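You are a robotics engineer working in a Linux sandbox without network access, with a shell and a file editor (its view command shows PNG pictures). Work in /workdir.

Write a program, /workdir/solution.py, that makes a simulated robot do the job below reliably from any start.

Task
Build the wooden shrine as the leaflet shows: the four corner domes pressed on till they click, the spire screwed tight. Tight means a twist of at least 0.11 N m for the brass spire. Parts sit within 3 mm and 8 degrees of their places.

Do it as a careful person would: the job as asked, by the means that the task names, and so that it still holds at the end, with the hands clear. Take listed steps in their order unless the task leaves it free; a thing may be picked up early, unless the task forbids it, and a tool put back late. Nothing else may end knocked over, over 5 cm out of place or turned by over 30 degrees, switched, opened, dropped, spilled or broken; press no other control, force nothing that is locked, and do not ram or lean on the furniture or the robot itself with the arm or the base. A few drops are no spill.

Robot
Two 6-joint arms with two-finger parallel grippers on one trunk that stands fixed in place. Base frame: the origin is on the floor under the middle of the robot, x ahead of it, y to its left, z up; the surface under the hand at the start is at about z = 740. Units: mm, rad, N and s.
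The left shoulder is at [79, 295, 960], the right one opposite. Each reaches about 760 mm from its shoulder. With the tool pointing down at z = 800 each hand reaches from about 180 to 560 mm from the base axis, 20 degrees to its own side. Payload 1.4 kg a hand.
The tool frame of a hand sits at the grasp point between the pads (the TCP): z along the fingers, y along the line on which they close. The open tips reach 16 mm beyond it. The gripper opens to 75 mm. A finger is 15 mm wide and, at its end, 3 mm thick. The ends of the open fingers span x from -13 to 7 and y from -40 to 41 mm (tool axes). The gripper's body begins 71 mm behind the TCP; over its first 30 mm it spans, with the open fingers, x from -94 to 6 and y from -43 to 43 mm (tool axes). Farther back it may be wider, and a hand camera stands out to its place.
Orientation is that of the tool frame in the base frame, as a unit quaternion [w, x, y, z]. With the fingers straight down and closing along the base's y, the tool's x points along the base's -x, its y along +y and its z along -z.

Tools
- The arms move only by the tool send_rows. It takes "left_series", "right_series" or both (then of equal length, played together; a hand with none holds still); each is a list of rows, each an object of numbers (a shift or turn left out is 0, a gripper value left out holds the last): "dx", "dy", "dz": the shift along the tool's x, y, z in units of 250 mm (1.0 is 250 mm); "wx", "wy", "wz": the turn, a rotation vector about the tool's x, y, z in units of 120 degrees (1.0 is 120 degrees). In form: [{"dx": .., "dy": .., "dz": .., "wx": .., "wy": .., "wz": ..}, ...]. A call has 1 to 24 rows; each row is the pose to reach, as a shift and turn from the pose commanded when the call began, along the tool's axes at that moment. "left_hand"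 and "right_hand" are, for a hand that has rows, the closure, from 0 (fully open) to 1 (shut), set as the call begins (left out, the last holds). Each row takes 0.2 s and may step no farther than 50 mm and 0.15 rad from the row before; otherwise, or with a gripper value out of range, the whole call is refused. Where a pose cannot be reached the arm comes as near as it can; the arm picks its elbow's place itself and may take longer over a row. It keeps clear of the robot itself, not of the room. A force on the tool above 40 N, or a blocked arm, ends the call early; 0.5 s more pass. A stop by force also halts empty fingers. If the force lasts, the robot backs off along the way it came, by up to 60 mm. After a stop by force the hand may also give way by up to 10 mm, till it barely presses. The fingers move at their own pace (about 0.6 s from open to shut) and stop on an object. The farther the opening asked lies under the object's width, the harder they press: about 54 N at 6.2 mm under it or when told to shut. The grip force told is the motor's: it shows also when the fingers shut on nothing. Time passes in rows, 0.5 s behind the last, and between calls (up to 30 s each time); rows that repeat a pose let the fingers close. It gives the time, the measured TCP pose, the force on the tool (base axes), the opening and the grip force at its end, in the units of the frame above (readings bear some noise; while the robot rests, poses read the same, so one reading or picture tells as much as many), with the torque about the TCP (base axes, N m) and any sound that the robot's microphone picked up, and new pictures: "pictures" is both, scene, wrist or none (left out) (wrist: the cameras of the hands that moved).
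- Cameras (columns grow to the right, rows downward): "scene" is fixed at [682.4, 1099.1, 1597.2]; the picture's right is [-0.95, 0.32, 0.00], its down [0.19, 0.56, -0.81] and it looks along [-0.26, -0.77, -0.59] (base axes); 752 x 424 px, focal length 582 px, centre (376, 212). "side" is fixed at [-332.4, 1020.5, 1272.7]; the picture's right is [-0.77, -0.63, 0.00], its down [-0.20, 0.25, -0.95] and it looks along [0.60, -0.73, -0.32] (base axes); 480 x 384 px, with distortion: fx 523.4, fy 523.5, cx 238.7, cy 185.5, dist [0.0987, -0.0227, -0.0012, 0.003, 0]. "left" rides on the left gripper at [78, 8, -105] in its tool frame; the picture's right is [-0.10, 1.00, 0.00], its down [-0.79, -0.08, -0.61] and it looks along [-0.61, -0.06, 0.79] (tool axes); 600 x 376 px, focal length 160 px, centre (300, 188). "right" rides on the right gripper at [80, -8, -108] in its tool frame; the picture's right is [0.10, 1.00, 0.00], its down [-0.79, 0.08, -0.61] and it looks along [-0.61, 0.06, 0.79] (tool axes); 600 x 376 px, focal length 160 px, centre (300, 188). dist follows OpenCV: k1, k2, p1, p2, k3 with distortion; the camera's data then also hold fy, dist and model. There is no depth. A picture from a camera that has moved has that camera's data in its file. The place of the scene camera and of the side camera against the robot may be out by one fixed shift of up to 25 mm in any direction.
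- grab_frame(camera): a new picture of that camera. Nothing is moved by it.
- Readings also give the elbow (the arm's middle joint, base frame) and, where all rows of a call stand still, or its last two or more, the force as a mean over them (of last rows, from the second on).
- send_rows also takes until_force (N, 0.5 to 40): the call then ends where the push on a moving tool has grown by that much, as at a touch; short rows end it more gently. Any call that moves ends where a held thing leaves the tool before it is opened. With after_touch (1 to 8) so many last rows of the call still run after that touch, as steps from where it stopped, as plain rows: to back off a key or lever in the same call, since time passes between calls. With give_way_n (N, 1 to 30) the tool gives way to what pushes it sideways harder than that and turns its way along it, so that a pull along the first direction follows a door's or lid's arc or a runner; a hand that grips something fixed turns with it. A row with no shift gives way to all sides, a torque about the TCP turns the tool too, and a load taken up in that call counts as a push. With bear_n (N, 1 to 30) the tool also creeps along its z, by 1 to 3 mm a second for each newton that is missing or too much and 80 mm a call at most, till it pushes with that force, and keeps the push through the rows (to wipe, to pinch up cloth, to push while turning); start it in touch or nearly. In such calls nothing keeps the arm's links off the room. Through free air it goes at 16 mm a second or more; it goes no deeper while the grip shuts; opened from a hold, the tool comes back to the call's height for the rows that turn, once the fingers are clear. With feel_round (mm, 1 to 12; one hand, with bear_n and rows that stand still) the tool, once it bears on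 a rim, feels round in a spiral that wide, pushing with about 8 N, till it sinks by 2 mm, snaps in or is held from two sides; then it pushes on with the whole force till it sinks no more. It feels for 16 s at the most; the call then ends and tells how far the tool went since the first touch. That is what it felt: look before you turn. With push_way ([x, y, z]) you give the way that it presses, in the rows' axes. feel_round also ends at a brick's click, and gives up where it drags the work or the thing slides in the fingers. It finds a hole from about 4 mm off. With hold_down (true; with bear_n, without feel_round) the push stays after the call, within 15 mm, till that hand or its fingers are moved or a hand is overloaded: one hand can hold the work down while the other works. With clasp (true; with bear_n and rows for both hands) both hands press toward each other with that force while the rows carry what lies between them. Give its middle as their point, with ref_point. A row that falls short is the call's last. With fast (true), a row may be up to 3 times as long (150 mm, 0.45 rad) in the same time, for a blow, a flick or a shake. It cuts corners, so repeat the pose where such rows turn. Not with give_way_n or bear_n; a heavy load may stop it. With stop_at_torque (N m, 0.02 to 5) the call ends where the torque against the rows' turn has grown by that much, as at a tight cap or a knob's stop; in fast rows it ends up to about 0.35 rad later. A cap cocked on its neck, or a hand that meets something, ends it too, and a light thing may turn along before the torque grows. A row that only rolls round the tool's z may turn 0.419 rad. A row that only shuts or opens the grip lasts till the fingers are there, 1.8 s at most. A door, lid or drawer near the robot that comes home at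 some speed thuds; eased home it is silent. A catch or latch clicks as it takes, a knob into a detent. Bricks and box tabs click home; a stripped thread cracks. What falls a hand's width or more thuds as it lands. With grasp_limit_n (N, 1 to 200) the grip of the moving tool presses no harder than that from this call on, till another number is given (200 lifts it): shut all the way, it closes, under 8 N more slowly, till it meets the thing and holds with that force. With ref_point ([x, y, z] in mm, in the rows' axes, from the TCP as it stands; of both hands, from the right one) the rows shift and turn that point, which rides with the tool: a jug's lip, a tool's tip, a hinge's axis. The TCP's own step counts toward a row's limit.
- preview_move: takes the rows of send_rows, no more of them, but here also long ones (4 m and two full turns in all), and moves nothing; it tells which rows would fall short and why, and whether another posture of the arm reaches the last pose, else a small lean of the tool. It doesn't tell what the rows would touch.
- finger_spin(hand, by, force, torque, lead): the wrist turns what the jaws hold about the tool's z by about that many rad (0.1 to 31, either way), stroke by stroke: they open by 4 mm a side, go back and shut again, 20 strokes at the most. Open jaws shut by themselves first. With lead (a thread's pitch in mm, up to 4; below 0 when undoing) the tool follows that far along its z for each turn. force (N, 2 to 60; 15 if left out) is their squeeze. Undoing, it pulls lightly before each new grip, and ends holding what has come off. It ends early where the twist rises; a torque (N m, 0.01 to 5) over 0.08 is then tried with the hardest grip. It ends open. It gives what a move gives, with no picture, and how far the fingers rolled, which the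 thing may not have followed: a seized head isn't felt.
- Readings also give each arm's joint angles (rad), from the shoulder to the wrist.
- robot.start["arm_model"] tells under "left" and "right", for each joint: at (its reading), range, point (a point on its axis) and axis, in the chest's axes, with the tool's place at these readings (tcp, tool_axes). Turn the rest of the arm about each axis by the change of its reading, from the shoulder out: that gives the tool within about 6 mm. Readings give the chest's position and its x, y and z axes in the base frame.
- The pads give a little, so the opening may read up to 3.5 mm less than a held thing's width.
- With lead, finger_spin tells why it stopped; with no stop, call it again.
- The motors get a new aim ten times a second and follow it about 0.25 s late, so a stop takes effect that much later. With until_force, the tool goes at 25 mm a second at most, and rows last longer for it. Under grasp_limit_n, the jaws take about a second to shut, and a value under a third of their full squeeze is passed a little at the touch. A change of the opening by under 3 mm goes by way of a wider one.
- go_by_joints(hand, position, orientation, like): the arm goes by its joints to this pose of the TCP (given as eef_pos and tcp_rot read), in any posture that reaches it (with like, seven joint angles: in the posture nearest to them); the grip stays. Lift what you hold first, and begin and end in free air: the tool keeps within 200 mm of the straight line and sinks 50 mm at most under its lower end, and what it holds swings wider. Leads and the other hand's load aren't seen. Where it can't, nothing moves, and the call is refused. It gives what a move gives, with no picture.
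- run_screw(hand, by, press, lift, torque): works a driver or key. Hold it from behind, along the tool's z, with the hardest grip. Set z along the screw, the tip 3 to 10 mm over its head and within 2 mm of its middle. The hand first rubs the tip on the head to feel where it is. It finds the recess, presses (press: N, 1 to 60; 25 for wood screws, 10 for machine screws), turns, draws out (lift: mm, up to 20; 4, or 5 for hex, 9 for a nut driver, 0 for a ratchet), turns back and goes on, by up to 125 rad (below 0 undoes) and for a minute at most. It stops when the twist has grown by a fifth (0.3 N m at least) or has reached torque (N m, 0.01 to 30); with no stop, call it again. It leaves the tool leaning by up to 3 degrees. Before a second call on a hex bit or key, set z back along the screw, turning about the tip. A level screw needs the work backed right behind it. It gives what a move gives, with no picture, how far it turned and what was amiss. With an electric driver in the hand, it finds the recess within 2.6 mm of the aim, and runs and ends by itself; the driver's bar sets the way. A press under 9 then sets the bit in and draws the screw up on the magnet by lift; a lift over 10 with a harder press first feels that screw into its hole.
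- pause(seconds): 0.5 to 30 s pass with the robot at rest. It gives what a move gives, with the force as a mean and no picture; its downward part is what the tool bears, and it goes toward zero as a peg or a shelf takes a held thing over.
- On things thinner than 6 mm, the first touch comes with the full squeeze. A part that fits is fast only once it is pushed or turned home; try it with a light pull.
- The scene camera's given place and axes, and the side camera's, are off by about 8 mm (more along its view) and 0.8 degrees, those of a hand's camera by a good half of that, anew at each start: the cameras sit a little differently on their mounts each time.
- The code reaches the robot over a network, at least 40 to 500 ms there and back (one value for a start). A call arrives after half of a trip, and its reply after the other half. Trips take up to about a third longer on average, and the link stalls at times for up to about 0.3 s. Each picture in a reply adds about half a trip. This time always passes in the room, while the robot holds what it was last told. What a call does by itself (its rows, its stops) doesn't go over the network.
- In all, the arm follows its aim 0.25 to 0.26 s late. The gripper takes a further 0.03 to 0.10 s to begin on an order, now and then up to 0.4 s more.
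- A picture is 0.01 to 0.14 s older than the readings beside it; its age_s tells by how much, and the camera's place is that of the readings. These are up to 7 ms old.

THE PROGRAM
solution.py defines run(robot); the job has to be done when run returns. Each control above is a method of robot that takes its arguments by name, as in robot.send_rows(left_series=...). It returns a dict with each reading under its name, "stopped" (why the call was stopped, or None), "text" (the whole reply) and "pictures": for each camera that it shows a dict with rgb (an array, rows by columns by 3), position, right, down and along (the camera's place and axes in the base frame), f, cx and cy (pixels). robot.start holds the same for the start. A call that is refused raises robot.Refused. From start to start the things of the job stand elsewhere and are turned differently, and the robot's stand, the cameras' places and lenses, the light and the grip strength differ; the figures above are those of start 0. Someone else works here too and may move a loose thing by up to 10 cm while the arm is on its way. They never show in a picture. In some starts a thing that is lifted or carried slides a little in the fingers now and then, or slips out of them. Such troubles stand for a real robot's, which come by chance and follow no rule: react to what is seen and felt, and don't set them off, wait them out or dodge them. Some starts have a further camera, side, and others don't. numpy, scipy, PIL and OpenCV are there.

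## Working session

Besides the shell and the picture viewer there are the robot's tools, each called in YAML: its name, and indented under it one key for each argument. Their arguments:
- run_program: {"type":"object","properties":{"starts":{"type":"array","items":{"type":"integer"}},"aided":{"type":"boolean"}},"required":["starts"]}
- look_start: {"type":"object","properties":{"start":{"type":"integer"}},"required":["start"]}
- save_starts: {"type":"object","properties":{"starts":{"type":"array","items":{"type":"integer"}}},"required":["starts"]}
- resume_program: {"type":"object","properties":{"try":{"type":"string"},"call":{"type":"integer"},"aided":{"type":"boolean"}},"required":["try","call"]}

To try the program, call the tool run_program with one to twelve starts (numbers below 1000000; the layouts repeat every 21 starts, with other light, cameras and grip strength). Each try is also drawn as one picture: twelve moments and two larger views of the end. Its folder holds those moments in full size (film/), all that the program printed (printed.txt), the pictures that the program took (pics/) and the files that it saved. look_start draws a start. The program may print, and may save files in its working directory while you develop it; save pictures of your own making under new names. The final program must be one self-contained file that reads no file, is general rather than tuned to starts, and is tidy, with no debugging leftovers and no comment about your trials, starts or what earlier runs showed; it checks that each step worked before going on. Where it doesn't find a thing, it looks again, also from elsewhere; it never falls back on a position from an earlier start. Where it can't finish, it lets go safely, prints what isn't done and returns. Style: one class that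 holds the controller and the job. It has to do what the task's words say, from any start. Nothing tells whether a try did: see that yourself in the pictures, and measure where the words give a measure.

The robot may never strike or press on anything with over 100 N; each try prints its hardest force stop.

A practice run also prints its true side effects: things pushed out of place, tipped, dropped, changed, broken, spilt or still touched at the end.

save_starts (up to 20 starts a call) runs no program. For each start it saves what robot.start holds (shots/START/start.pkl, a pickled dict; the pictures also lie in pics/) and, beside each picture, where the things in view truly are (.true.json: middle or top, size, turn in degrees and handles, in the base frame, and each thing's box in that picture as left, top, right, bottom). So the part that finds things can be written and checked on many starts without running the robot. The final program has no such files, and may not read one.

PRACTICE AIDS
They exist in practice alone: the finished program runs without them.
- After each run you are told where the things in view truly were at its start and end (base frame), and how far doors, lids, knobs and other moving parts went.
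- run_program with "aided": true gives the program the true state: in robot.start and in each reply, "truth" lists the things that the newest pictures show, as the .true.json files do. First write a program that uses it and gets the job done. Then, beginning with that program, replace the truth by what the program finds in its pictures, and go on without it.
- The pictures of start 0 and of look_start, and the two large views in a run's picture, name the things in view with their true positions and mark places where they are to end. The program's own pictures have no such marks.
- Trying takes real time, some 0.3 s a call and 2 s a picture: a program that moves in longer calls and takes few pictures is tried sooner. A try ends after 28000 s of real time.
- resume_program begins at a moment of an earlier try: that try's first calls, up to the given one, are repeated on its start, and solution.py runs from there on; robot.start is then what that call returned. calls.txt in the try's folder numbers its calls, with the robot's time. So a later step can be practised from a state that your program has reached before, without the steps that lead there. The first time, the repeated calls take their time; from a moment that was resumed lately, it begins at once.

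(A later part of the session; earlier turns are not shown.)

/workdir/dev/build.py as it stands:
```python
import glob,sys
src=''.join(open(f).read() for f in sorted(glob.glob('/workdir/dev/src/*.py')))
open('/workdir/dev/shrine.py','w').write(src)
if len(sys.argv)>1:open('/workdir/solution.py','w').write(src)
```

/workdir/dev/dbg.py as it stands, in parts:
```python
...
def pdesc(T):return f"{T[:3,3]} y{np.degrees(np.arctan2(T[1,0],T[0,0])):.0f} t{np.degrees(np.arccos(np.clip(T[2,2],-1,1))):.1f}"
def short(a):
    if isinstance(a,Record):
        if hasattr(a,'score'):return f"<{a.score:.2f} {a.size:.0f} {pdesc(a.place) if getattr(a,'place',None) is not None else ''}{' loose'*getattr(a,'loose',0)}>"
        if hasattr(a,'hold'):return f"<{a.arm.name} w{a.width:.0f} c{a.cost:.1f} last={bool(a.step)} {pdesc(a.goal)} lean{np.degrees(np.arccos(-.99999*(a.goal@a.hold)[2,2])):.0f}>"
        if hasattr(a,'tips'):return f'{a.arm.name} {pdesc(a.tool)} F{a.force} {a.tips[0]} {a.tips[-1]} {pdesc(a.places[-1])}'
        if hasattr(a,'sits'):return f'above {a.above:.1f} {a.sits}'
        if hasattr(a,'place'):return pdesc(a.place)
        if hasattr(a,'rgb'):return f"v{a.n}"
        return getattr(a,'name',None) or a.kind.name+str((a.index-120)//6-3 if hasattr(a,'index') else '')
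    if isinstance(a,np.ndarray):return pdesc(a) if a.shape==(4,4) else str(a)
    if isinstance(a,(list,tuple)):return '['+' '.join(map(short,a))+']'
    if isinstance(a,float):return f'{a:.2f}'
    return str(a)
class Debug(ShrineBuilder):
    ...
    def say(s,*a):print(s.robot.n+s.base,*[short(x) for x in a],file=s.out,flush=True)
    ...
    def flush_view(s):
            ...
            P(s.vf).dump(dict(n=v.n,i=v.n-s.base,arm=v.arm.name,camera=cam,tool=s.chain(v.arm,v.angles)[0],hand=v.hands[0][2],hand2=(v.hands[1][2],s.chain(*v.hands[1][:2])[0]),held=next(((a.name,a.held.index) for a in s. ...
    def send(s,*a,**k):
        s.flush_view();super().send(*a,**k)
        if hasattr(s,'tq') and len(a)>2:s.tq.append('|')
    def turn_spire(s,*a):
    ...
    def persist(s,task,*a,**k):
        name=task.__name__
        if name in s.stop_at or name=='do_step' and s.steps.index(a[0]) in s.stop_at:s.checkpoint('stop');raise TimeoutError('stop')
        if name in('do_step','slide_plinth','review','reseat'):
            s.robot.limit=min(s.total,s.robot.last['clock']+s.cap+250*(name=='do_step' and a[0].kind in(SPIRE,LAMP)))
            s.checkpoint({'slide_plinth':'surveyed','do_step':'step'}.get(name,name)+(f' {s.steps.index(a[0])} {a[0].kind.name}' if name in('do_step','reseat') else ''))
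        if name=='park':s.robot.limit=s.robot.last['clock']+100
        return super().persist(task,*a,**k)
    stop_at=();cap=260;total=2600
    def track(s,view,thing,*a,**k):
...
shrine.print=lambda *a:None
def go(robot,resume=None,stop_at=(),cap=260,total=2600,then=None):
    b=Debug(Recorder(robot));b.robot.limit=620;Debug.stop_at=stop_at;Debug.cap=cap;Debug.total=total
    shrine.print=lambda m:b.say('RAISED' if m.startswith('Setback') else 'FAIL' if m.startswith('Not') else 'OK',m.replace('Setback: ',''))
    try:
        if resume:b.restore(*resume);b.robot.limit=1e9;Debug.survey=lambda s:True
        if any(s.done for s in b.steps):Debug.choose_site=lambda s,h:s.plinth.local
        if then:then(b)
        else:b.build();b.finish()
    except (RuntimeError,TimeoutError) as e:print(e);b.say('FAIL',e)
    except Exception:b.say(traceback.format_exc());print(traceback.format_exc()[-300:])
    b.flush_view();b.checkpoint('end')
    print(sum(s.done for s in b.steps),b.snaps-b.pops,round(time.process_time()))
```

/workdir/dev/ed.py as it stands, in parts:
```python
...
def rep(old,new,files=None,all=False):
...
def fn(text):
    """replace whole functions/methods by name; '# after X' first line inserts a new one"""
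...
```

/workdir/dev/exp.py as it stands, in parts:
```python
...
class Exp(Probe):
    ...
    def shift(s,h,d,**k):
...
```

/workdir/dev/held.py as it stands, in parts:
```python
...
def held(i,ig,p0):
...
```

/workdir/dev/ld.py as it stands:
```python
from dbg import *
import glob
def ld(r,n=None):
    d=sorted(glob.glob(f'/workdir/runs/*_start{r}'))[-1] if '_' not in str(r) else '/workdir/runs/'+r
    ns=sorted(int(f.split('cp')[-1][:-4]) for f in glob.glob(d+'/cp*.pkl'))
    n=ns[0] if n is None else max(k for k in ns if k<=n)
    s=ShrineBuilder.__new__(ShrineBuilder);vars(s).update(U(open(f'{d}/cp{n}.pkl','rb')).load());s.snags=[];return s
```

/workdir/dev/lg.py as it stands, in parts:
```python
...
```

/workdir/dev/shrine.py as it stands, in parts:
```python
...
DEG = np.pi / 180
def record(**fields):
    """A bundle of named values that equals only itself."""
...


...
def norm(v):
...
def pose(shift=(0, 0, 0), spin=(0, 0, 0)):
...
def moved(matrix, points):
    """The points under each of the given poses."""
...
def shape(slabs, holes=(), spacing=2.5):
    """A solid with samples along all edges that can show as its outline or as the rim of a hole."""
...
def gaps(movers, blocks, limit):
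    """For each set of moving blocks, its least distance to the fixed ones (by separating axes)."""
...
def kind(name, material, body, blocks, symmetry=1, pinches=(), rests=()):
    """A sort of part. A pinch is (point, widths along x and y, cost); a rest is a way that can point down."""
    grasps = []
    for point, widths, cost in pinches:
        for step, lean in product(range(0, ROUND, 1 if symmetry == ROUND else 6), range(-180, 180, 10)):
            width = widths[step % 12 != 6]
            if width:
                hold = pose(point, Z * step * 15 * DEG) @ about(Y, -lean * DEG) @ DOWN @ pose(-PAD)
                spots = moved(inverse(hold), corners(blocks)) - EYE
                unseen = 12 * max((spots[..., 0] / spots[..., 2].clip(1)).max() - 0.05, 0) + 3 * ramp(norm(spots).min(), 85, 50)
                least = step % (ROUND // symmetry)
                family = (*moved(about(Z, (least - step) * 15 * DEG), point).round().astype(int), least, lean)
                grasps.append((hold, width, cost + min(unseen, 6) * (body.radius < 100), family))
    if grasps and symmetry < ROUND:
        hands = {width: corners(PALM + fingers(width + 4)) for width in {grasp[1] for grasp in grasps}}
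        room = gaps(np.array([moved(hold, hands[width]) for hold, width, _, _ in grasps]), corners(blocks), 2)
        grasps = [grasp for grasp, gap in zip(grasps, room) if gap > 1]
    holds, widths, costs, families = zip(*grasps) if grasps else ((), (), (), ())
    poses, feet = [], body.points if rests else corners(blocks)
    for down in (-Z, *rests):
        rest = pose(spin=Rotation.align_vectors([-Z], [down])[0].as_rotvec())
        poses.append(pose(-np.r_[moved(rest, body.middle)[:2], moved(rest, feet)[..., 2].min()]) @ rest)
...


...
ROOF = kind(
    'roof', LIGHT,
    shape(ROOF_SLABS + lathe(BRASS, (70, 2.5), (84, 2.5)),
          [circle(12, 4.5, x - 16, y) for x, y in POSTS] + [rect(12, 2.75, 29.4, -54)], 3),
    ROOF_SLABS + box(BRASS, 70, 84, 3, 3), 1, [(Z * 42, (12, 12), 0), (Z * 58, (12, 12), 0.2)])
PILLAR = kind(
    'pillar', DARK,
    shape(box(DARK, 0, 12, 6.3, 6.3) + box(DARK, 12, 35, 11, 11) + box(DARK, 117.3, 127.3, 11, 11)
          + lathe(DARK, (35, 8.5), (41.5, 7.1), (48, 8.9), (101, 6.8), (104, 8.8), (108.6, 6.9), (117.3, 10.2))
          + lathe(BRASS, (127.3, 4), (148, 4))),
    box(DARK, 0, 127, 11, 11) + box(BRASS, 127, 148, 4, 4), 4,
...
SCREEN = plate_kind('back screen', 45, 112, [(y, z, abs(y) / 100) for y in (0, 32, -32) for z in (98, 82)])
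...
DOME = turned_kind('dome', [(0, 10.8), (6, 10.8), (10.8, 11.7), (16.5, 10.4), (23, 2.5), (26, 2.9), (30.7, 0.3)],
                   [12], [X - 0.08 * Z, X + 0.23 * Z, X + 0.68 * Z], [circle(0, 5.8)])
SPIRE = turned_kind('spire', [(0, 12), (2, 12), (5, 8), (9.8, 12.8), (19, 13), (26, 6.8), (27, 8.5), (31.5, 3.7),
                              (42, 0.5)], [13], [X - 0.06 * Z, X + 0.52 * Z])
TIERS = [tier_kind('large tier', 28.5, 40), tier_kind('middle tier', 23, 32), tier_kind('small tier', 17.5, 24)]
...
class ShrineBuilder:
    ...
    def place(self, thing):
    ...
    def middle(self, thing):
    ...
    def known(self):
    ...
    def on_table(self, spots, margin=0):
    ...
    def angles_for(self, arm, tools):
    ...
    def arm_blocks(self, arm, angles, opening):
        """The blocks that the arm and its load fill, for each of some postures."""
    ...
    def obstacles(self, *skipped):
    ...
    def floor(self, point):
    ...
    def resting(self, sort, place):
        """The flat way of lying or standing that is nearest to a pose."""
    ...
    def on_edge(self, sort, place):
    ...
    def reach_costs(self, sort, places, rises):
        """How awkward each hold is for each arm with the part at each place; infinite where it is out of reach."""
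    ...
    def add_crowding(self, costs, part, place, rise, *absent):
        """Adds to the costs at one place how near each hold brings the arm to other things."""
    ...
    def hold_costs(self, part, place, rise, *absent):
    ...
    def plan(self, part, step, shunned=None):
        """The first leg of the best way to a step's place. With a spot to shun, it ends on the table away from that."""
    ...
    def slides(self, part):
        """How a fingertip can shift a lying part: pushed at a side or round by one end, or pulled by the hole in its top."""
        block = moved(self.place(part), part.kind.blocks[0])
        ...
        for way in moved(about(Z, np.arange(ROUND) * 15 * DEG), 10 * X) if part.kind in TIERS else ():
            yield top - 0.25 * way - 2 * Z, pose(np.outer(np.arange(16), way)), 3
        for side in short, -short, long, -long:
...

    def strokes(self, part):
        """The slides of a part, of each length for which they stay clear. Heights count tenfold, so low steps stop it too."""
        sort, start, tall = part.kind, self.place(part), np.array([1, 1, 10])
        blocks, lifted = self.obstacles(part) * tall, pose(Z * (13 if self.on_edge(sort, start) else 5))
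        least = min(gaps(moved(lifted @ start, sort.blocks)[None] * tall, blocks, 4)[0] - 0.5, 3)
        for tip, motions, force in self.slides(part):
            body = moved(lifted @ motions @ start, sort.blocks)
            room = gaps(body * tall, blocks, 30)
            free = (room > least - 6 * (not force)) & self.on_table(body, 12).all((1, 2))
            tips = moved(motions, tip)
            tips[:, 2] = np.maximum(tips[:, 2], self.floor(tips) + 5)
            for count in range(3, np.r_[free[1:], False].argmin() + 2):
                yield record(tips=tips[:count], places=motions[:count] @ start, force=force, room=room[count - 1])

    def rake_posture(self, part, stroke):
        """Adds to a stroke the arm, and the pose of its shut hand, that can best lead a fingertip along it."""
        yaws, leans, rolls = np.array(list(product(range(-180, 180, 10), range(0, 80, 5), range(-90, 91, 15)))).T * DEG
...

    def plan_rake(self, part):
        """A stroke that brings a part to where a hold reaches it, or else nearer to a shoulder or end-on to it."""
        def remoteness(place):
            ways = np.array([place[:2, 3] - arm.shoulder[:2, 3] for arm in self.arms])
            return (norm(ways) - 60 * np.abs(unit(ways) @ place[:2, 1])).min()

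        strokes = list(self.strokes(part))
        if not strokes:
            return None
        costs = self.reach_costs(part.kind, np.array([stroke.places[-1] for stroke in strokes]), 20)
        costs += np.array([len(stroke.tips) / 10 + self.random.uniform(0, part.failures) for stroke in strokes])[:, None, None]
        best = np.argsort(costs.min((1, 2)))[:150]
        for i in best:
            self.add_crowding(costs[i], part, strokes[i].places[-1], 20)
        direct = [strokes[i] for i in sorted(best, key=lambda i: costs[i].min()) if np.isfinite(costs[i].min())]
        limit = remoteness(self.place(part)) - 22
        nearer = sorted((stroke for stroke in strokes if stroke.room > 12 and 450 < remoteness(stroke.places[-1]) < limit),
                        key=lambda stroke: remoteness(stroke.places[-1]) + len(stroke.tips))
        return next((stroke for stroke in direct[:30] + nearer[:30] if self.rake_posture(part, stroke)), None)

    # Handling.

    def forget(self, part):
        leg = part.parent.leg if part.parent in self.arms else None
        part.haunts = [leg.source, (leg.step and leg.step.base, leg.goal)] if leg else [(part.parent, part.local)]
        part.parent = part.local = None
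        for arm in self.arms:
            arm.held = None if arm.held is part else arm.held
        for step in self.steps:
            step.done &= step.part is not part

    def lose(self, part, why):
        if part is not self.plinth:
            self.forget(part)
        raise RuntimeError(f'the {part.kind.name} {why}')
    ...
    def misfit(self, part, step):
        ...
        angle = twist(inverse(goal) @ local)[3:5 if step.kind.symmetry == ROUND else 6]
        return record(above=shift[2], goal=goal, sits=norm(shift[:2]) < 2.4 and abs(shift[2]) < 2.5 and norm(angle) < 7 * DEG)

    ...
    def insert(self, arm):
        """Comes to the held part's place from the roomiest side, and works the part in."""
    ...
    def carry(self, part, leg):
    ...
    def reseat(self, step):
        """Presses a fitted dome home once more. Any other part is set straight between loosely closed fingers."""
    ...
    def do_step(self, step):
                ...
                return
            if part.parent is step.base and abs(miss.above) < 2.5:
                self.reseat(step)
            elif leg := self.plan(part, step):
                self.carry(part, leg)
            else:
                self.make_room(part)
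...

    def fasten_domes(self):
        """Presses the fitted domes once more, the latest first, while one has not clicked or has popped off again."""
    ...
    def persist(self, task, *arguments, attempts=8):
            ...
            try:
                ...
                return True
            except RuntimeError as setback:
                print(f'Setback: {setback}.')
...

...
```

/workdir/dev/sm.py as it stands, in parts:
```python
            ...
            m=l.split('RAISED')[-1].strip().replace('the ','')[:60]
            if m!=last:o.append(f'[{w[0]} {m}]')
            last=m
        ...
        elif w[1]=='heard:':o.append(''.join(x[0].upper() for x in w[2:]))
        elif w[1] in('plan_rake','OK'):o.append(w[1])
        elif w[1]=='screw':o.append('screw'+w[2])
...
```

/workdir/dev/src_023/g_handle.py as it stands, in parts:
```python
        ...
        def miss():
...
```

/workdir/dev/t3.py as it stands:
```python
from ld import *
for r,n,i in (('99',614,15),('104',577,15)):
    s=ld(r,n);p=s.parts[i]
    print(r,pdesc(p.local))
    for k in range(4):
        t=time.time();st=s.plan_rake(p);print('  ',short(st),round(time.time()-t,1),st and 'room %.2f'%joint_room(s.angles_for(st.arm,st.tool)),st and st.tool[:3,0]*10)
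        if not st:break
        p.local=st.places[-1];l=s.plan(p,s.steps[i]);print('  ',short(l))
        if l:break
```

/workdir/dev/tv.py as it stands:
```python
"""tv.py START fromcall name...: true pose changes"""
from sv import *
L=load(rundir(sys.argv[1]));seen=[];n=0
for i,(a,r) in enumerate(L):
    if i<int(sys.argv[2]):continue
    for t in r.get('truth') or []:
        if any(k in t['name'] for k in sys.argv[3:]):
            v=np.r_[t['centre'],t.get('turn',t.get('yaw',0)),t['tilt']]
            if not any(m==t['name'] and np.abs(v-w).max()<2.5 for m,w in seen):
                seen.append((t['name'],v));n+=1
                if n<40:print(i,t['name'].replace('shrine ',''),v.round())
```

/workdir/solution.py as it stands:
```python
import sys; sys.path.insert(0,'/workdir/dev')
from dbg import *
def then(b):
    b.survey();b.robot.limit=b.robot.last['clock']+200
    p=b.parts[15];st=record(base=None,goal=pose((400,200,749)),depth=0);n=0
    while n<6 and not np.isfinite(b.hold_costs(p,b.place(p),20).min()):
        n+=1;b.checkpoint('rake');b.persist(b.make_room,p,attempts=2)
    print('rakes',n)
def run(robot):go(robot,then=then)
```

```bash
cd /workdir/dev; python3 lg.py 36 85 130 | grep -v '^ ' | cut -c1-190 | head -30; for s in 20 104; do grep plan_rake /workdir/runs/033_*start$s/out.txt | cut -c1-200; python3 tv.py $s 60 large; done
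```

```text
85 l pl92/0.5/0.0 ro88/0.2/0.0
85 identify [v85 v83 v75 v72] lamp [452.7 100.3 749. ] -> <0.33 518 [461.7  70.1 756.9] y101 t87.2>
85 identify [v85 v83 v75 v72] dome [452.7 100.3 749. ] -> <0.72 532 [454.9 103.3 748.3] y-5 t0.5>
85 register dome13 [454.9 103.3 748.3] y-5 t0.5 -> None
87 l pl00/0.0/0.0 ro62/2.2/0.2
89 l pl72/1.4/0.1 ro89/0.7/0.1
89 identify [v89 v87 v57 v55] lamp [462.7 385.3 749. ] -> <0.21 648 [489.  363.7 758.4] y138 t87.6>
89 identify [v89 v87 v57 v55] dome [462.7 385.3 749. ] -> <0.73 556 [464.3 386.9 749.4] y2 t0.8>
89 register dome12 [464.3 386.9 749.4] y2 t0.8 -> None
92 r pl00/0.0/0.0
92 identify [v92 v36 v34 v38] lamp [ 517.7 -444.7  740. ] -> <0.64 521 [ 514.3 -444.   740.8] y-3 t0.4>
92 identify [v92 v36 v34 v38] dome [ 517.7 -444.7  740. ] -> <0.29 456 [ 521.9 -433.2  756.6] y54 t124.2>
94 r pl77/0.4/0.0 ro90/0.4/0.0
94 identify [v94 v69 v64 v75] lamp [307.7   0.3 740. ] -> <0.26 554 [337.8  -5.7 748.5] y170 t87.8>
94 identify [v94 v69 v64 v75] dome [307.7   0.3 740. ] -> <0.76 477 [305.1   1.8 739.9] y2 t0.6>
94 register dome11 [305.1   1.8 739.9] y2 t0.6 -> None
96 r pl73/2.4/0.2 ro82/0.5/0.1
96 identify [v96 v67 v78 v94] lamp [ 317.7 -149.7  740. ] -> <0.72 780 [ 329.6 -165.6  748.7] y176 t86.7>
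96 register lamp5 [ 329.6 -165.6  748.7] y176 t86.7 -> None
96 register lamp4 [ 514.3 -444.   740.8] y-3 t0.4 -> None
96 == rake cpu 75 clock 246.70
96 plan_rake large tier15 -> left [770.2 289.8 770.7] y-89 t125.0 F3 [781.5 287.7 758.1] [717.8 224.1 758.1] [716.  222.3 740.1] y7 t0.1
99 l pl00/0.0/0.0 ro00/0.0/0.0 la61/1.2/0.1
108 l pl87/0.9/0.0 ro75/0.4/0.0
110 l pl00/0.0/0.0 ro59/0.8/0.0
112 l pl00/0.0/0.0 ro68/1.2/0.2
114 l pl00/0.0/0.0 ro76/0.7/0.1
114 identify [v114 v112 v108 v110] large tier [724.4 227.7 740. ] -> <0.72 1294 [725.9 231.4 739.6] y6 t0.9>
114 register large tier15 [725.9 231.4 739.6] y6 t0.9 -> None
114 == rake cpu 80 clock 282.00
96 plan_rake large tier15 -> left [713.4 255.6 773. ] y180 t135.0 F3 [721.2 258.6 758.2] [663.2 243.  758.2] [660.7 242.3 740.2] y5 t0.2
113 plan_rake large tier15 -> left [618.  220.3 762.2] y-107 t140.0 F0 [624.1 221.  746.3] [712.4 230.6 746.3] [687.5 266.5 740.3] y85 t0.1
60 large tower tier [715. 269. 750. -84.   0.]
103 large tower tier [662. 254. 750. -85.   0.]
120 large tower tier [691. 260. 750. -32.   0.]
122 large tower tier [688. 262. 750. -35.   0.]
123 large tower tier [682. 268. 750. -38.   0.]
96 plan_rake large tier15 -> left [715.5 256.3 773. ] y180 t135.0 F3 [723.2 259.3 758.2] [665.3 243.8 758.2] [662.9 243.1 740.2] y5 t0.1
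114 plan_rake large tier15 -> left [618.8 221.5 762.3] y-107 t140.0 F0 [624.9 222.2 746.4] [712.9 233.5 746.4] [687.3 268.9 740.4] y86 t0.1
60 large tower tier [715. 269. 750. -84.   0.]
104 large tower tier [661. 255. 750. -84.   0.]
120 large tower tier [695. 268. 750. -23.   0.]
123 large tower tier [691. 273. 750. -29.   0.]
```

```bash
cd /workdir/dev; tail -32 /workdir/runs/033_start36/out.txt | cut -c1-190 | grep -v '\^\^' | head -22; python3 tr.py 20 114 125 large | cut -c1-170
```

```text
114 register large tier15 [725.9 231.4 739.6] y6 t0.9 -> None
114 == rake cpu 80 clock 282.00
114 plan_rake large tier15 -> None
114 RAISED the large tier is out of reach.
116 look l plin:0.88/0.8/0.0 roof:0.75/0.2/0.1
118 look l plin:0.00/0.0/0.0 boar:0.00/0.0/0.0 roof:0.67/0.3/0.0
120 look l plin:0.00/0.0/0.0 boar:0.00/0.0/0.0 roof:0.70/1.1/0.1
122 look l plin:0.00/0.0/0.0 roof:0.75/0.6/0.0
122 identify [v122 v120 v116 v118] large tier [724.6 227.9 740. ] -> <0.73 1317 [725.8 230.6 739.9] y6 t0.9>
122 track v122 larg:0.80/1.3/0.2
122 track v120 larg:0.70/0.5/0.1
122 track v116 larg:0.77/0.9/0.1
122 track v118 larg:0.71/1.6/0.2
122 register large tier15 [725.8 230.6 739.9] y6 t0.9 -> None
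122 plan_rake large tier15 -> None
122 RAISED the large tier is out of reach.
122 Traceback (most recent call last):
  File "/workdir/dev/dbg.py", line 119, in go
    if then:then(b)
  File "solution.py", line 6, in then
    while n<6 and not np.isfinite(b.hold_costs(p,b.place(p),20).min()):
  File "/workdir/dev/shrine.py", line 708, in place
114 14 [620.1 227.9 789. ] [-2.8 -1.5 -6. ] lag [-0.3  0.5  0.2 -0.1  0.3  0.3] F [0.  0.5 1.4]  [662. 254. 750.   0.]
116 2 [615.3 225.3 774.9] [-0.1  0.2 -2.9] lag [ 0.1  0.5 -0.4  0.2 -0.1  0.1] F [ 3.2 -0.8  0.4]  [662. 254. 750.   0.]
117 1 [616.9 225.8 775.7] [ 0.7  1.3 -1.4] lag [ 0.1  0.3 -0.4  0.2  0.1  0. ] F [ 0.9 -0.1 -0.1]  [662. 254. 750.   0.]
118 4 [614.8 225.1 756.4] [ 1.2  0.9 -1.9] lag [ 0.   0.3  0.2 -0.9  0.4  0.3] F [ 4.  -0.6 -0.8]  [662. 254. 750.   0.]
119 1 [616.4 227.3 757. ] [1.2 0.7 1.3] lag [ 0.1 -0.1  0.1 -0.4  0.1 -0. ] F [-1.6 -0.3 -0.6]  [662. 254. 750.   0.]
120 24 [711.2 231.4 769. ] [ -6.1   6.6 -12.4] lag [ 0.4  1.1 -0.5  1.3  0.2 -0.5] F [ 0.8 -1.3  0. ]  [691. 260. 750.   0.]
121 3 [713.4 232.1 767.3] [ -9.1   7.4 -11.8] lag [ 0.4  0.6  0.1  1.9  0.6 -0.6] F [13.7 -3.7 -1.4]  [691. 261. 750.   0.]
122 5 [698.9 232.5 780.4] [ 0.5 -2.4  5.1] lag [-0.3 -0.3 -0.4  0.6  0.3  0.1] F [11.8 -2.9 -1.6]  [688. 262. 750.   0.]
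123 16 [620.6 330.3 896. ] [-0.8  1.3  4.4] lag [ 0.2 -0.5 -0.   0.4 -0.2 -0.2] F [ 4.6  0.1 -0.6]  [682. 268. 750.   0.]
125 13 [609.2 229.5 896.3] [ 1.2 -1.4  5.3] lag [-0.2 -0.4 -0.3  0.   0.3 -0.1] F [-6.1  2.5 -1. ]  [682. 268. 750.   0.]
```

```bash
cd /workdir/dev; cat > t6.py <<'E'
from ld import *
s=ld('99',614);p=s.parts[15]
print(pdesc(s.board.local),pdesc(s.leaflet.local),pdesc(s.plinth.local))
for y in (230,260,290,330):
  for yaw in (50,70,90,110):
    o=[]
    for x in range(700,790,10):
        p.local=pose((x,y,740),Z*yaw*DEG)
        c=s.hold_costs(p,p.local,20)
        h=p.kind.holds[c.argmin()%c.shape[1]]
        o.append('%.0f/%.0f'%(c.min(),np.degrees(np.arccos(-h[2,2]))) if np.isfinite(c.min()) else '-')
    print(y,yaw,*o)
E
python3 t6.py 2>&1 | cut -c1-200 | head -30
```

```text
[508.5  -9.3 739.4] y0 t0.2 [728.7 -56.6 748.1] y-10 t5.0 [537.2  -8.6 748.6] y0 t0.1
230 50 - - - - - - - - -
230 70 - - - - - - - - -
230 90 - - - - - - - - -
230 110 - - - - - - - - -
260 50 - - - - - - - - -
260 70 - 3/40 - - - - - - -
260 90 2/40 - - - - - - - -
260 110 - - - - - - - - -
290 50 - - - - - - - - -
290 70 - 9/40 - - - - - - -
290 90 11/40 - - - - - - - -
290 110 - - - - - - - - -
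330 50 4/50 - 17/50 - - - - - -
330 70 4/40 3/40 7/40 - - - - - -
330 90 2/40 2/40 3/40 5/40 - - - - -
330 110 3/40 3/40 4/40 - - - - - -
```

```bash
cd /workdir/dev; python3 - <<'E'
from ed import *
rep("range(-180, 180, 10)):\n            width","(45, *range(-180, 180, 10))):\n            width")
rep("pose(np.outer(np.arange(16), way)), 3","pose(np.outer(np.arange(23), way)), 3")
fn('''
    def plan_rake(self, part):
        """A stroke that brings a part within reach, or else the best one to go before such a stroke."""
        def remoteness(place):
            return min(norm(place[:2, 3] - arm.shoulder[:2, 3]) for arm in self.arms)

        start, options = part.local, []
        if stroke := self.last_stroke(part):
            return stroke
        strokes = [stroke for stroke in self.strokes(part) if stroke.room > 12 and len(stroke.tips) % 4 == 2]
        for stroke in sorted(strokes, key=lambda stroke: remoteness(stroke.places[-1]))[:14]:
            if self.rake_posture(part, stroke):
                part.local = stroke.places[-1]
                sequel, gain = self.last_stroke(part), remoteness(start) - max(remoteness(part.local), 450)
                part.local = start
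                if sequel or gain > 22:
                    options.append(((sequel.cost if sequel else 100) - gain / 30, stroke))
        return min(options, key=lambda option: option[0])[1] if options else None
@@
# after rake_posture
    def last_stroke(self, part):
        """The best stroke after which a hold reaches the part. Where a push ends is less sure than where a pull does."""
        strokes = list(self.strokes(part))
        places = np.reshape([stroke.places[-1] for stroke in strokes], (-1, 4, 4))
        costs = self.reach_costs(part.kind, places, 20)
        for row, stroke in zip(costs, strokes):
            row += len(stroke.tips) / 10 + 2 * (not stroke.force) + self.random.uniform(0, part.failures)
        best = np.argsort(costs.min((1, 2)))[:100]
        for i in best:
            self.add_crowding(costs[i], part, places[i], 20)
            strokes[i].cost = costs[i].min()
        strokes = sorted((strokes[i] for i in best if np.isfinite(strokes[i].cost)), key=lambda stroke: stroke.cost)
        return next((stroke for stroke in strokes[:20] if self.rake_posture(part, stroke)), None)
''')
E
python3 build.py; python3 t3.py 2>&1 | cut -c1-220; python3 t6.py | tail -16 | tr '\n' '|'
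```

```text
Traceback (most recent call last):
  File "/workdir/dev/t3.py", line 4, in <module>
    print(r,pdesc(p.local))
            ~~~~~^^^^^^^^^
  File "/workdir/dev/dbg.py", line 17, in pdesc
    def pdesc(T):return f"{T[:3,3]} y{np.degrees(np.arctan2(T[1,0],T[0,0])):.0f} t{np.degrees(np.arccos(np.clip(T[2,2],-1,1))):.1f}"
                           ~^^^^^^
TypeError: 'NoneType' object is not subscriptable
230 50 - - - - - - - - -|230 70 - - - - - - - - -|230 90 - - - - - - - - -|230 110 - - - - - - - - -|260 50 5/45 - - - - - - - -|260 70 - 3/45 - - - - - - -|260 90 2/40 - - - - - - - -|260 110 - - - - - - - - -|290 50 10/45 - - - - - - - -|290 70 - 6/45 - - - - - - -|290 90 11/40 - - - - - - - -|290 110 - - - - - - - - -|330 50 4/50 - 17/50 - - - - - -|330 70 2/45 2/45 3/45 3/45 10/45 - - - -|330 90 1/45 2/45 2/45 3/45 3/45 6/45 - - -|330 110 3/40 3/40 4/40 - - - - - -|
```

```bash
cd /workdir/dev; sed -i "s/('99',614,15),('104',577,15)/('032_start99',614,15),('032_start104',577,15),('032_start94',725,15),('032_start95',566,15)/" t3.py; sed -i "s/print(r,pdesc(p.local))/print(r,pdesc(p.local),[pdesc(q.local) for q in s.parts[16:19]])/" t3.py; python3 t3.py 2>&1 | cut -c1-220
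```

```text
032_start99 [781.3 287.5 740.1] y7 t0.1 ['[366.8 309.1 750.2] y68 t0.4', '[415.3 461.8 740.1] y176 t0.1', '[358.5 111.2 748.9] y-2 t0.4']
   left [771.4 283.2 770.7] y89 t125.0 F3 [782.6 285.3 758.1] [677.6 467.2 758.1] [676.3 469.3 740.1] y7 t0.1 13.5 room 0.20 [ 0.2  9.8 -2.1]
   None
   left [672.7 469.9 774. ] y171 t140.0 F3 [678.9 469.4 758.1] [528.9 469.4 758.1] [526.3 469.3 740.1] y7 t0.1 0.9 room 0.24 [-7.7  1.3 -6.2]
   <left w57 c13.4 last=False [406.  176.9 749. ] y-46 t0.0 lean20>
032_start104 [720.6 260.5 740.1] y5 t0.0 ['[366.1 312.  749.7] y87 t0.2', '[346.5 -32.2 749.4] y61 t0.1', '[547.4 352.4 748.9] y4 t0.0']
   left [670.9 237.7 760.8] y-123 t130.0 F0 [679.5 236.2 746.1] [759.2 237.9 746.1] [741.4 277.8 740.1] y74 t0.0 4.1 room 0.62 [-4.5 -7.1 -5.4]
   <left w57 c14.7 last=True [ 0. -0. 12.] y-0 t0.0 lean45>
032_start94 [662.  275.7 740.3] y81 t0.3 ['[381.8 411.7 749. ] y75 t0.5', '[272.1 370.9 749.3] y141 t0.1', '[254.6 111.9 748.9] y1 t0.1']
   left [656.5 274.6 773.8] y150 t140.0 F3 [663.6 274.  758.3] [642.4 295.2 758.3] [640.7 297.  740.3] y81 t0.3 1.2 room 0.42 [-6.6  3.8 -6.4]
   <left w57 c6.9 last=True [ 0.  0. 12.] y0 t0.0 lean40>
032_start95 [631.7 339.6 745.7] y0 t11.2 ['[454.1 310.9 750.1] y144 t0.4', '[359.5 263.4 749.8] y126 t0.1', '[272.8 226.6 760.1] y5 t117.7']
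   left [636.2 338.5 780.3] y148 t155.0 F3 [637.7 338.4 763.3] [499.1 418.4 763.3] [493.1 419.6 745.7] y0 t11.2 0.8 room 0.28 [-7.8  5.  -3.7]
   <left w57 c13.3 last=True [ 0.  0. 12.] y0 t0.0 lean45>
```

```bash
cd /workdir/dev; cat > t6.py <<'E'
from ld import *
s=ld('032_start99',614);p=s.parts[15];a=s.arms[0]
for x,y,yaw in ((720,290,90),(720,260,90),(720,330,90)):
    p.local=pose((x,y,740),Z*yaw*DEG)
    c=s.reach_costs(p.kind,p.local[None],20)[0,0]
    for h in np.nonzero(np.isfinite(c))[0][:4]:
        T=p.local@p.kind.holds[h];b=s.arm_blocks(a,s.angles_for(a,T[None]),69)
        print(x,y,pdesc(T),[(short(t),round(gaps(b,moved(s.place(t),t.kind.blocks),20)[0])) for t in s.known() if t is not p and gaps(b,moved(s.place(t),t.kind.blocks),20)[0]<20])
E
python3 t6.py 2>&1 | cut -c1-200 | head -30
```

```text
720 290 [713.6 290.  759.8] y180 t135.0 [('board-2', 8)]
720 290 [713.  290.  759.2] y180 t130.0 [('board-2', -4)]
720 290 [693.6 290.  759.8] y180 t135.0 [('board-2', 8)]
720 290 [694.3 290.  760.3] y180 t140.0 [('board-2', 19)]
720 260 [713.6 260.  759.8] y180 t135.0 [('board-2', 8)]
720 260 [713.  260.  759.2] y180 t130.0 [('board-2', -5)]
720 260 [693.6 260.  759.8] y180 t135.0 [('board-2', 8)]
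720 260 [694.3 260.  760.3] y180 t140.0 [('board-2', 19)]
720 330 [713.6 330.  759.8] y180 t135.0 [('board-2', 8)]
720 330 [713.  330.  759.2] y180 t130.0 [('board-2', -4)]
720 330 [693.6 330.  759.8] y180 t135.0 [('board-2', 8)]
720 330 [694.3 330.  760.3] y180 t140.0 [('board-2', 19)]
```

```bash
cd /workdir/dev; cat > t6.py <<'E'
from ld import *
for r,n,T0 in(('032_start94',725,None),('032_start99',614,pose((720,290,740),Z*np.pi/2))):
    s=ld(r,n);p=s.parts[15];a=s.arms[0]
    if T0 is not None:p.local=T0
    c=s.reach_costs(p.kind,p.local[None],20)[0,0];d=s.hold_costs(p,p.local,20)[0]
    for h in np.nonzero(np.isfinite(c))[0][:12]:
        T=p.local@p.kind.holds[h];b=s.arm_blocks(a,s.angles_for(a,T[None]),69)
        print(pdesc(T),round(d[h],1),[(short(t),round(gaps(b,moved(s.place(t),t.kind.blocks),20)[0])) for t in s.known() if t is not p and gaps(b,moved(s.place(t),t.kind.blocks),20)[0]<20])
E
python3 t6.py 2>&1 | cut -c1-200 | head -30
```

```text
[655.6 276.7 760.1] y171 t134.8 inf [('board-2', 8), ('leaflet-1', -10)]
[657.8 276.4 761.5] y171 t149.8 inf [('leaflet-1', -16)]
[656.3 276.6 760.6] y171 t139.8 inf [('leaflet-1', -15)]
[654.9 276.8 759.5] y171 t129.8 inf [('board-2', -5), ('leaflet-1', -7)]
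[635.8 279.7 760. ] y171 t134.8 inf [('board-2', 8), ('leaflet-1', -3)]
[638.  279.4 761.4] y171 t149.8 inf [('leaflet-1', -15)]
[636.5 279.6 760.5] y171 t139.8 inf [('leaflet-1', -7)]
[635.2 279.8 759.4] y171 t129.8 inf [('board-2', -5), ('leaflet-1', 1)]
[675.4 273.7 760.2] y171 t134.8 inf [('board-2', 8), ('leaflet-1', -17)]
[676.  273.6 760.7] y171 t139.8 inf [('leaflet-1', -15)]
[674.7 273.8 759.6] y171 t129.8 inf [('board-2', -5), ('leaflet-1', -14)]
[713.6 290.  759.8] y180 t135.0 2.0 [('board-2', 8)]
[713.  290.  759.2] y180 t130.0 inf [('board-2', -4)]
[693.6 290.  759.8] y180 t135.0 2.3 [('board-2', 8)]
[694.3 290.  760.3] y180 t140.0 2.8 [('board-2', 19)]
[693.  290.  759.2] y180 t130.0 inf [('board-2', -4)]
[733.  290.  759.2] y180 t130.0 inf [('board-2', -5)]
```

```bash
cd /workdir/dev; python3 - <<'E'
from ed import *
fn('''
    def strokes(self, part):
        """The slides of a part, of each length for which they stay clear. Heights count tenfold, so low steps stop it too."""
        sort, start, tall = part.kind, self.place(part), np.array([1, 1, 10])
        blocks, lifted = self.obstacles(part) * tall, pose(Z * (13 if self.on_edge(sort, start) else 5))
        least = min(gaps(moved(lifted @ start, sort.blocks)[None] * tall, blocks, 4)[0] - 0.5, 3)
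        flat = pose(-Z * self.floor(self.middle(part))) @ self.resting(sort, start)
        for tip, motions, force in self.slides(part):
            body, tips = moved(lifted @ motions @ start, sort.blocks), moved(motions, tip)
            tips[:, 2] = np.maximum(tips[:, 2], self.floor(tips) + 5)
            ends = pose(np.outer(self.floor(body.mean((1, 2))), Z)) @ motions @ flat
            room = gaps(body * tall, blocks, 30)
            free = (room > least - 6 * (not force)) & self.on_table(body, 12).all((1, 2))
            for i in range(2, np.r_[free[1:], False].argmin() + 1):
                yield record(tips=tips[:i + 1], end=ends[i], force=force, room=room[i])
''')
rep("stroke.places[-1]","stroke.end",all=True)
rep("""            row += len(stroke.tips) / 10 + 2 * (not stroke.force) + self.random.uniform(0, part.failures)""",
"""            row += len(stroke.tips) / 10 + 2 * (not stroke.force) + 3 * self.on_edge(part.kind, stroke.end)
            row += self.random.uniform(0, part.failures)""")
# misfit / do_step
rep("""        return record(above=shift[2], goal=goal, sits=norm(shift[:2]) < 2.4 and abs(shift[2]) < 2.5 and norm(angle) < 7 * DEG)""",
"""        return record(above=shift[2], goal=goal, near=part.parent is step.base and norm(shift[:2]) < 15,
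                      sits=norm(shift[:2]) < 2.4 and -6 < shift[2] < 2.5 and norm(angle) < 7 * DEG)""")
rep("""            if part.parent is step.base and abs(miss.above) < 2.5:
                self.reseat(step)
            elif leg := self.plan(part, step):
                self.carry(part, leg)
            else:""","""            if (miss.above > 2.5 or not miss.near) and (leg := self.plan(part, step)):
                self.carry(part, leg)
            elif miss.near:
                self.reseat(step)
            else:""")
rep("a.places[-1]","a.end",['/workdir/dev/dbg.py'])
rep("st.places[-1]","st.end",['/workdir/dev/t3.py'])
E
python3 build.py; python3 t3.py 2>&1 | cut -c1-220
```

```text
032_start99 [781.3 287.5 740.1] y7 t0.1 ['[366.8 309.1 750.2] y68 t0.4', '[415.3 461.8 740.1] y176 t0.1', '[358.5 111.2 748.9] y-2 t0.4']
   left [771.4 283.2 770.7] y89 t125.0 F3 [782.6 285.3 758.1] [677.6 467.2 758.1] [676.4 469.3 740. ] y7 t0.0 11.1 room 0.20 [ 0.2  9.8 -2.1]
   None
   left [672.7 469.9 773.9] y171 t140.0 F3 [678.9 469.3 758. ] [528.9 469.3 758. ] [526.4 469.3 740. ] y7 t0.0 0.8 room 0.25 [-7.7  1.3 -6.2]
   <left w57 c13.5 last=False [424.3 169.5 749. ] y-67 t0.0 lean20>
032_start104 [720.6 260.5 740.1] y5 t0.0 ['[366.1 312.  749.7] y87 t0.2', '[346.5 -32.2 749.4] y61 t0.1', '[547.4 352.4 748.9] y4 t0.0']
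   left [670.9 237.7 760.8] y-123 t130.0 F0 [679.5 236.2 746.1] [759.2 237.9 746.1] [741.4 277.8 740. ] y74 t0.0 2.1 room 0.62 [-4.5 -7.1 -5.4]
   <left w57 c14.8 last=True [ 0. -0. 12.] y-0 t0.0 lean45>
032_start94 [662.  275.7 740.3] y81 t0.3 ['[381.8 411.7 749. ] y75 t0.5', '[272.1 370.9 749.3] y141 t0.1', '[254.6 111.9 748.9] y1 t0.1']
   left [656.5 274.6 773.8] y150 t140.0 F3 [663.6 274.  758.3] [642.4 295.2 758.3] [640.7 297.  740. ] y81 t0.0 1.1 room 0.42 [-6.6  3.8 -6.4]
   <left w57 c7.0 last=True [ 0.  0. 12.] y0 t0.0 lean40>
032_start95 [631.7 339.6 745.7] y0 t11.2 ['[454.1 310.9 750.1] y144 t0.4', '[359.5 263.4 749.8] y126 t0.1', '[272.8 226.6 760.1] y5 t117.7']
   left [636.3 340.5 780.3] y-138 t155.0 F3 [637.7 340.9 763.3] [551.1 290.9 763.3] [547.  289.6 749. ] y0 t0.1 2.2 room 0.28 [-6.9 -6.3 -3.7]
   <left w57 c10.8 last=True [ 0.  0. 12.] y-180 t0.0 lean50>
```

```bash
cd /workdir/dev; cat sl.py | head -20; for d in /workdir/runs/0{2,3}*; do if grep -q "thud\|left the tool" $d/out.txt 2>/dev/null; then n=$(grep -m1 "thud\|left the tool" $d/out.txt | cut -d' ' -f1); st=$(awk -v n=$n '$2=="==" && $1<=n {s=$5" "$6} END{print s}' $d/out.txt); echo "$(basename $d) $n $st :: $(grep -E ' (OK|FAIL) ' $d/out.txt | tail -1 | cut -c1-70)"; fi; done | head -50
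```

```text
"""sl.py NNN [starts]: errors of the estimate of held parts against the truth, in the plinth's frame; in-hand jumps"""
from sv import *
NAMES={0:'seat',1:'screen',2:'railing',3:'railing',4:'lamp',5:'lamp',6:'pillar',7:'pillar',8:'pillar',9:'pillar',10:'roof',15:'large',16:'middle',17:'small tow',19:'crest'}
for run in sorted(glob.glob(f'/workdir/runs/{sys.argv[1]}_*')):
    run=run.split('/')[-1]
    if len(sys.argv)>2 and run.split('start')[1] not in sys.argv[2:]:continue
    V=load_views(run);L=load(run);pl=None;o=[];prev=None
    for n,d in V.items():
        T=L[d['i']][1]['truth'];pl=next((t for t in T if 'plinth' in t['name']),pl)
        if not d['held'] or d['held'][1]<138:prev=None;continue
        if d['held'][0]!=d['arm']:continue
        k=(d['held'][1]-138)//6
        body,M=d['bodies'][138+6*k];rel=inverse(d['bodies'][120][1])@M;e=moved(rel,body.middle);h=inverse(d['tool'])@M
        if prev is not None:
            ch=twist(pose(-PAD)@h@inverse(prev)@pose(PAD))
            if norm(ch[:3])>2.5 or norm(ch[3:])>5*DEG:o.append(f'{n}{STEPS[k][0].name[:4]}<{norm(ch[:3]):.0f}mm {norm(ch[3:])/DEG:.0f}d>')
        P=pose(np.array(pl['centre'])-17*Z,Z*(pl['yaw']+90)*DEG)
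        ts=[(moved(inverse(P),t['centre']),t) for t in T if NAMES.get(k,'--') in t['name']]
        if ts and prev is not None:
            t=min(ts,key=lambda t:norm(t[0]-e));dt=t[1]['tilt']-np.arccos(rel[2,2]*.99999)/DEG
023_start8 434 dome cpu :: 
026_start35 565 dome cpu :: 1218 FAIL out of time
026_start36 274 lamp cpu :: 625 FAIL out of time
027_start26 146 seat cpu :: 407 FAIL stop
028_start32 357 pillar cpu :: 694 FAIL out of time
028_start35 1438 dome cpu :: 2007 FAIL out of time
028_start42 974 spire cpu :: 1197 FAIL out of time
028_start49 1132 spire cpu :: 1286 FAIL out of time
028_start58 436 dome cpu :: 1821 FAIL out of time
028_start59 1053 spire cpu :: 1255 FAIL out of time
031_start64 96 seat cpu :: 718 FAIL out of time
031_start65 641 middle tier :: 1006 OK The shrine is built.
031_start81 105 seat cpu :: 1044 OK The shrine is built.
031_start83 511 dome cpu :: 781 FAIL out of time
032_start101 291 pillar cpu :: 409 FAIL out of time
032_start88 376 pillar cpu :: 1028 OK The shrine is built.
```

```bash
cd /workdir/dev; cat rec.py; python3 - <<'E'
from ed import *
rep("except RuntimeError as setback:","except (RuntimeError, ValueError) as setback:")
D=['/workdir/dev/dbg.py']
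rep("""    def send(s,*a,**k):
        s.flush_view();super().send(*a,**k)
""","""    fuse=None;drops=0;luck=np.random.default_rng()
    def lift(s,arm,height):
        if height==24:s.fuse=int(s.luck.integers(4,30)) if s.luck.random()<s.drops*(arm.held.kind is not SCREEN)*(0.4 if arm.held.kind is ROOF else 1)*(arm.held.failures<0.6) else None
        return super().lift(arm,height)
    def send(s,*a,**k):
        s.flush_view()
        if s.fuse and len(a)==2+(len(a)>2 and a[2] is None) and a[0].held:
            arm,aims=a[:2]
            if len(aims)>=s.fuse:
                n,s.fuse=s.fuse,None;super().send(arm,aims[:n]);s.say('DROP',arm.held,s.place(arm.held))
                super().send(arm,list(aims[n:n+2]) or [arm.aim]*2,arm.opening+12);raise RuntimeError('dropped')
            s.fuse-=len(aims)
        super().send(*a,**k)
""",D)
rep("""        return super().persist(task,*a,**k)
""","""        try:return super().persist(task,*a,**k)
        except TimeoutError:
            if not s.drops or name!='do_step' or s.robot.last['clock']>s.total:raise
            s.robot.limit+=100;return False
    def do_step(s,step):
        if getattr(step,'hopeless',0):raise RuntimeError('hopeless')
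        return super().do_step(step)
    def build_storey(s,steps):
        if not s.drops:return super().build_storey(steps)
        for r in range(2):
            for step in steps:
                if not step.done and not getattr(step,'hopeless',0) and not s.persist(s.do_step,step):
                    s.say('RAISED GAVE UP',step.kind.name);step.hopeless=1
                    for p in s.parts:p.haunts=[]
                    if step.kind in(PILLAR,ROOF,*TIERS):return False
                if step.kind in(DOME,SPIRE):s.fasten_domes()
            s.persist(s.review,attempts=2)
            if all(step.done or getattr(step,'hopeless',0) for step in steps):break
        return True
""",D)
rep("def go(robot,resume=None,stop_at=(),cap=260,total=2600,then=None):\n","def go(robot,resume=None,stop_at=(),cap=260,total=2600,then=None,drops=0):\n    Debug.drops=drops\n",D)
rep("        elif w[1] in('plan_rake','OK')","        elif w[1]=='DROP':o.append('DROP')\n        elif w[1] in('plan_rake','OK')",['/workdir/dev/sm.py'])
rep("if m!=last:o.append","if m!=last and m!='dropped.':o.append",['/workdir/dev/sm.py'])
E
python3 build.py; cat fk.py | head -60
```

```text
import pickle,cv2,numpy as np,time
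class Recorder:
    def __init__(s,robot):
        s.r=robot;s.start=robot.start;s.Refused=robot.Refused;s.f=open('log.pkl','wb');s.n=0;s.put({},robot.start);s.last=robot.start
    def put(s,a,r):
        r=dict(r);r['pictures']={k:{**p,'rgb':cv2.imencode('.png',np.asarray(p['rgb']),[cv2.IMWRITE_PNG_COMPRESSION,1])[1]} for k,p in (r.get('pictures') or {}).items()}
        pickle.dump((a,r),s.f);s.f.flush()
    def send_rows(s,**a):
        if s.last['clock']>getattr(s,'limit',1e9):raise TimeoutError('out of time')
        s.last=r=s.r.send_rows(**a);s.n+=1;s.put(a,r);return r
    def grab_frame(s,**a):
        s.n+=1;r=s.r.grab_frame(**a);s.put(a,{**s.last,**r});return r
def load(run):
    f=open(f'/workdir/runs/{run}/log.pkl','rb');out=[]
    try:
        while 1:out.append(pickle.load(f))
    except (EOFError,pickle.UnpicklingError):return out
def dec(r):
    r=dict(r);r['pictures']={k:{**p,'rgb':cv2.imdecode(p['rgb'],1)} for k,p in r['pictures'].items()};return r
class Replay:
    class Refused(Exception):pass
    def __init__(s,run):s.log=load(run);s.n=0;s.start=s.last=dec(s.log[0][1])
    def send_rows(s,**a):
        s.n+=1
        if s.n>=len(s.log):raise SystemExit('log ends')
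        b,r=s.log[s.n]
        if set(a)!=set(b):raise SystemExit(f'diverged at {s.n} {set(a)} {set(b)}')
        s.last=dec(r);return s.last
    grab_frame=send_rows
def _gbj(s,**a):
    s.last=r=s.r.go_by_joints(**a);s.n+=1;s.put(a,r);return r
Recorder.go_by_joints=_gbj;Replay.go_by_joints=Replay.send_rows
"""fk.py RUNS: the whole job on an ideal robot without pictures"""
from sv import *
class Fake:
    class Refused(Exception):pass
    def __init__(s,b):
        s.b=b;s.n=0;s.last={'clock':0};s.P={a.name:a.aim for a in b.arms};s.Q={a.name:a.angles for a in b.arms};s.S={a.name:a.shoulder for a in b.arms};s.O={a.name:a.opening for a in b.arms}
    def send_rows(s,**k):
        s.n+=1;r=dict(stopped=None,text='',clock=s.last['clock'])
        for n in s.P:
            if n+'_series' in k:
                T=[np.eye(4)]+[pose(*(np.array([w[c] for c in ROW_KEYS])*ROW_UNITS).reshape(2,3)) for w in k[n+'_series']]
                for A,B in zip(T,T[1:]):
                    d=twist(inverse(A)@B)
                    if norm(d[:3])>50 or norm(d[3:])>.15:raise s.Refused(str(d))
                for q in joint_angles(inverse(s.S[n])@s.P[n]@np.array(T)):s.Q[n]=np.clip(s.Q[n],q-TRAIL,q+TRAIL)
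                s.P[n]=s.P[n]@T[-1];r['clock']+=.6+.2*len(T)
                if n+'_hand' in k:s.O[n]=75*(1-k[n+'_hand']) or s.w
            R=s.S[n]@link_frames(s.Q[n])[-1];r.update({n+'_eef_pos':R[:3,3],n+'_tcp_rot':np.roll(Rotation.from_matrix(R[:3,:3]).as_quat(),1),n+'_opening':s.O[n],n+'_contact_force':[0,0,0],n+'_torque':[0,0,.5*(s.O[n]<30)]})
        s.last=r;return r
def fake(r,cp=None):
    b=rebuild(r,cp,9999);b.out=io.StringIO() if 'v' not in sys.argv else sys.stdout;b.robot=Fake(b);b.o=o=[]
    if rundir(r)=='023_start15':b.register(b.parts[15],pose((783,286,740),Z*6*DEG))
    if rundir(r)=='023_start0':b.register(b.parts[15],pose((365,417,749),Z*-8*DEG))
    b.look=lambda arm,*t:[.9]*len(t);b.snap=lambda arm:None;b.track=lambda *a:.9;b.robot.w=20
    def search(w):
        for p in w:
            if p.haunts:b.assume(p,*p.haunts[0],np.eye(6));p.haunts=[]
    def take(p,leg,*a):
        b.robot.w=leg.width
        if leg.cost>10.5 or p is b.plinth:o.append(f'{p.kind.name[:3]}:{leg.cost:.0f}{"+"*(not leg.step)}')
        if p is b.plinth:o.append(f'{(leg.goal-p.local)[:2,3]}{twist(inverse(p.local)@leg.goal)[5]/DEG:.0f}')
        ShrineBuilder.take(b,p,leg,*a)
    def press(arm):b.snaps+=1;return True
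    def watch(arm):
        ShrineBuilder.watch(b,arm);w=b.other(arm);d=b.camera(w,w.angles)[0][:3,3]-b.place(arm.held)[:3,3]
        if 'w' in sys.argv:o.append(f"{arm.held.kind.name[:2]}{-d@b.camera(w,w.angles)[0][:3,2]:.0f}/{np.arccos(abs(unit(d)@b.tool(arm)[:3,1]))/DEG:.0f}" if len(arm.leg.eyes)>1 else 'NONE')
    b.press=press;b.watch=watch
    def rake(p,s):o.append('RAKE');ShrineBuilder.rake(b,p,s)
    b.take=take;b.search=search;b.rake=rake;shrine.print=lambda m:o[-1:]==[m[9:]] or o.append(m[9:])
    return b
if __name__=='__main__':
  for r in sys.argv[1:]:
    if r in 'vw':continue
    b=fake(r);t=time.time();b.survey=lambda:True;b.o.append(f'R{b.rehearse(b.plinth.local):.0f}');b.build();b.finish()
    print(r,f"{time.time()-t:.0f}s clock {b.robot.last['clock']:.0f}",*b.o)
```

```bash
cd /workdir/dev; (timeout 500 python3 fk.py 032_start84 032_start88 032_start93 032_start99 2>&1 | cut -c1-300 | tail -8) & (timeout 500 python3 fk.py 032_start97 032_start98 032_start100 032_start104 2>&1 | cut -c1-300 | tail -8); wait
cat > /workdir/solution.py <<'E'
import sys; sys.path.insert(0,'/workdir/dev')
from dbg import go
def run(robot):go(robot,cap=380,total=3000,drops=0.22)
E
```

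```text
032_start97 42s clock 692 R0 dom:13+ lar:14+ e is built.
032_start98 53s clock 713 R41 lam:11+ pli:6 [-29.7  29.7]0 lam:17+ lar:14+ e is built.
032_start100 24s clock 636 R0 e is built.
032_start104 35s clock 647 R1 RAKE lar:28 e is built.
032_start84 24s clock 643 R4 pil:11 e is built.
032_start88 43s clock 714 R1 pil:25+ pil:26+ pil:14 pil:12 lar:13+ e is built.
032_start93 53s clock 706 R1 roo:12+ dom:17+ spi:12+ e is built.
032_start99 91s clock 798 R84 sea:12+ dom:12+ sma:12+ pli:6 [-42.   0.]-24 lam:17+ RAKE RAKE lar:15+ e is built.
```

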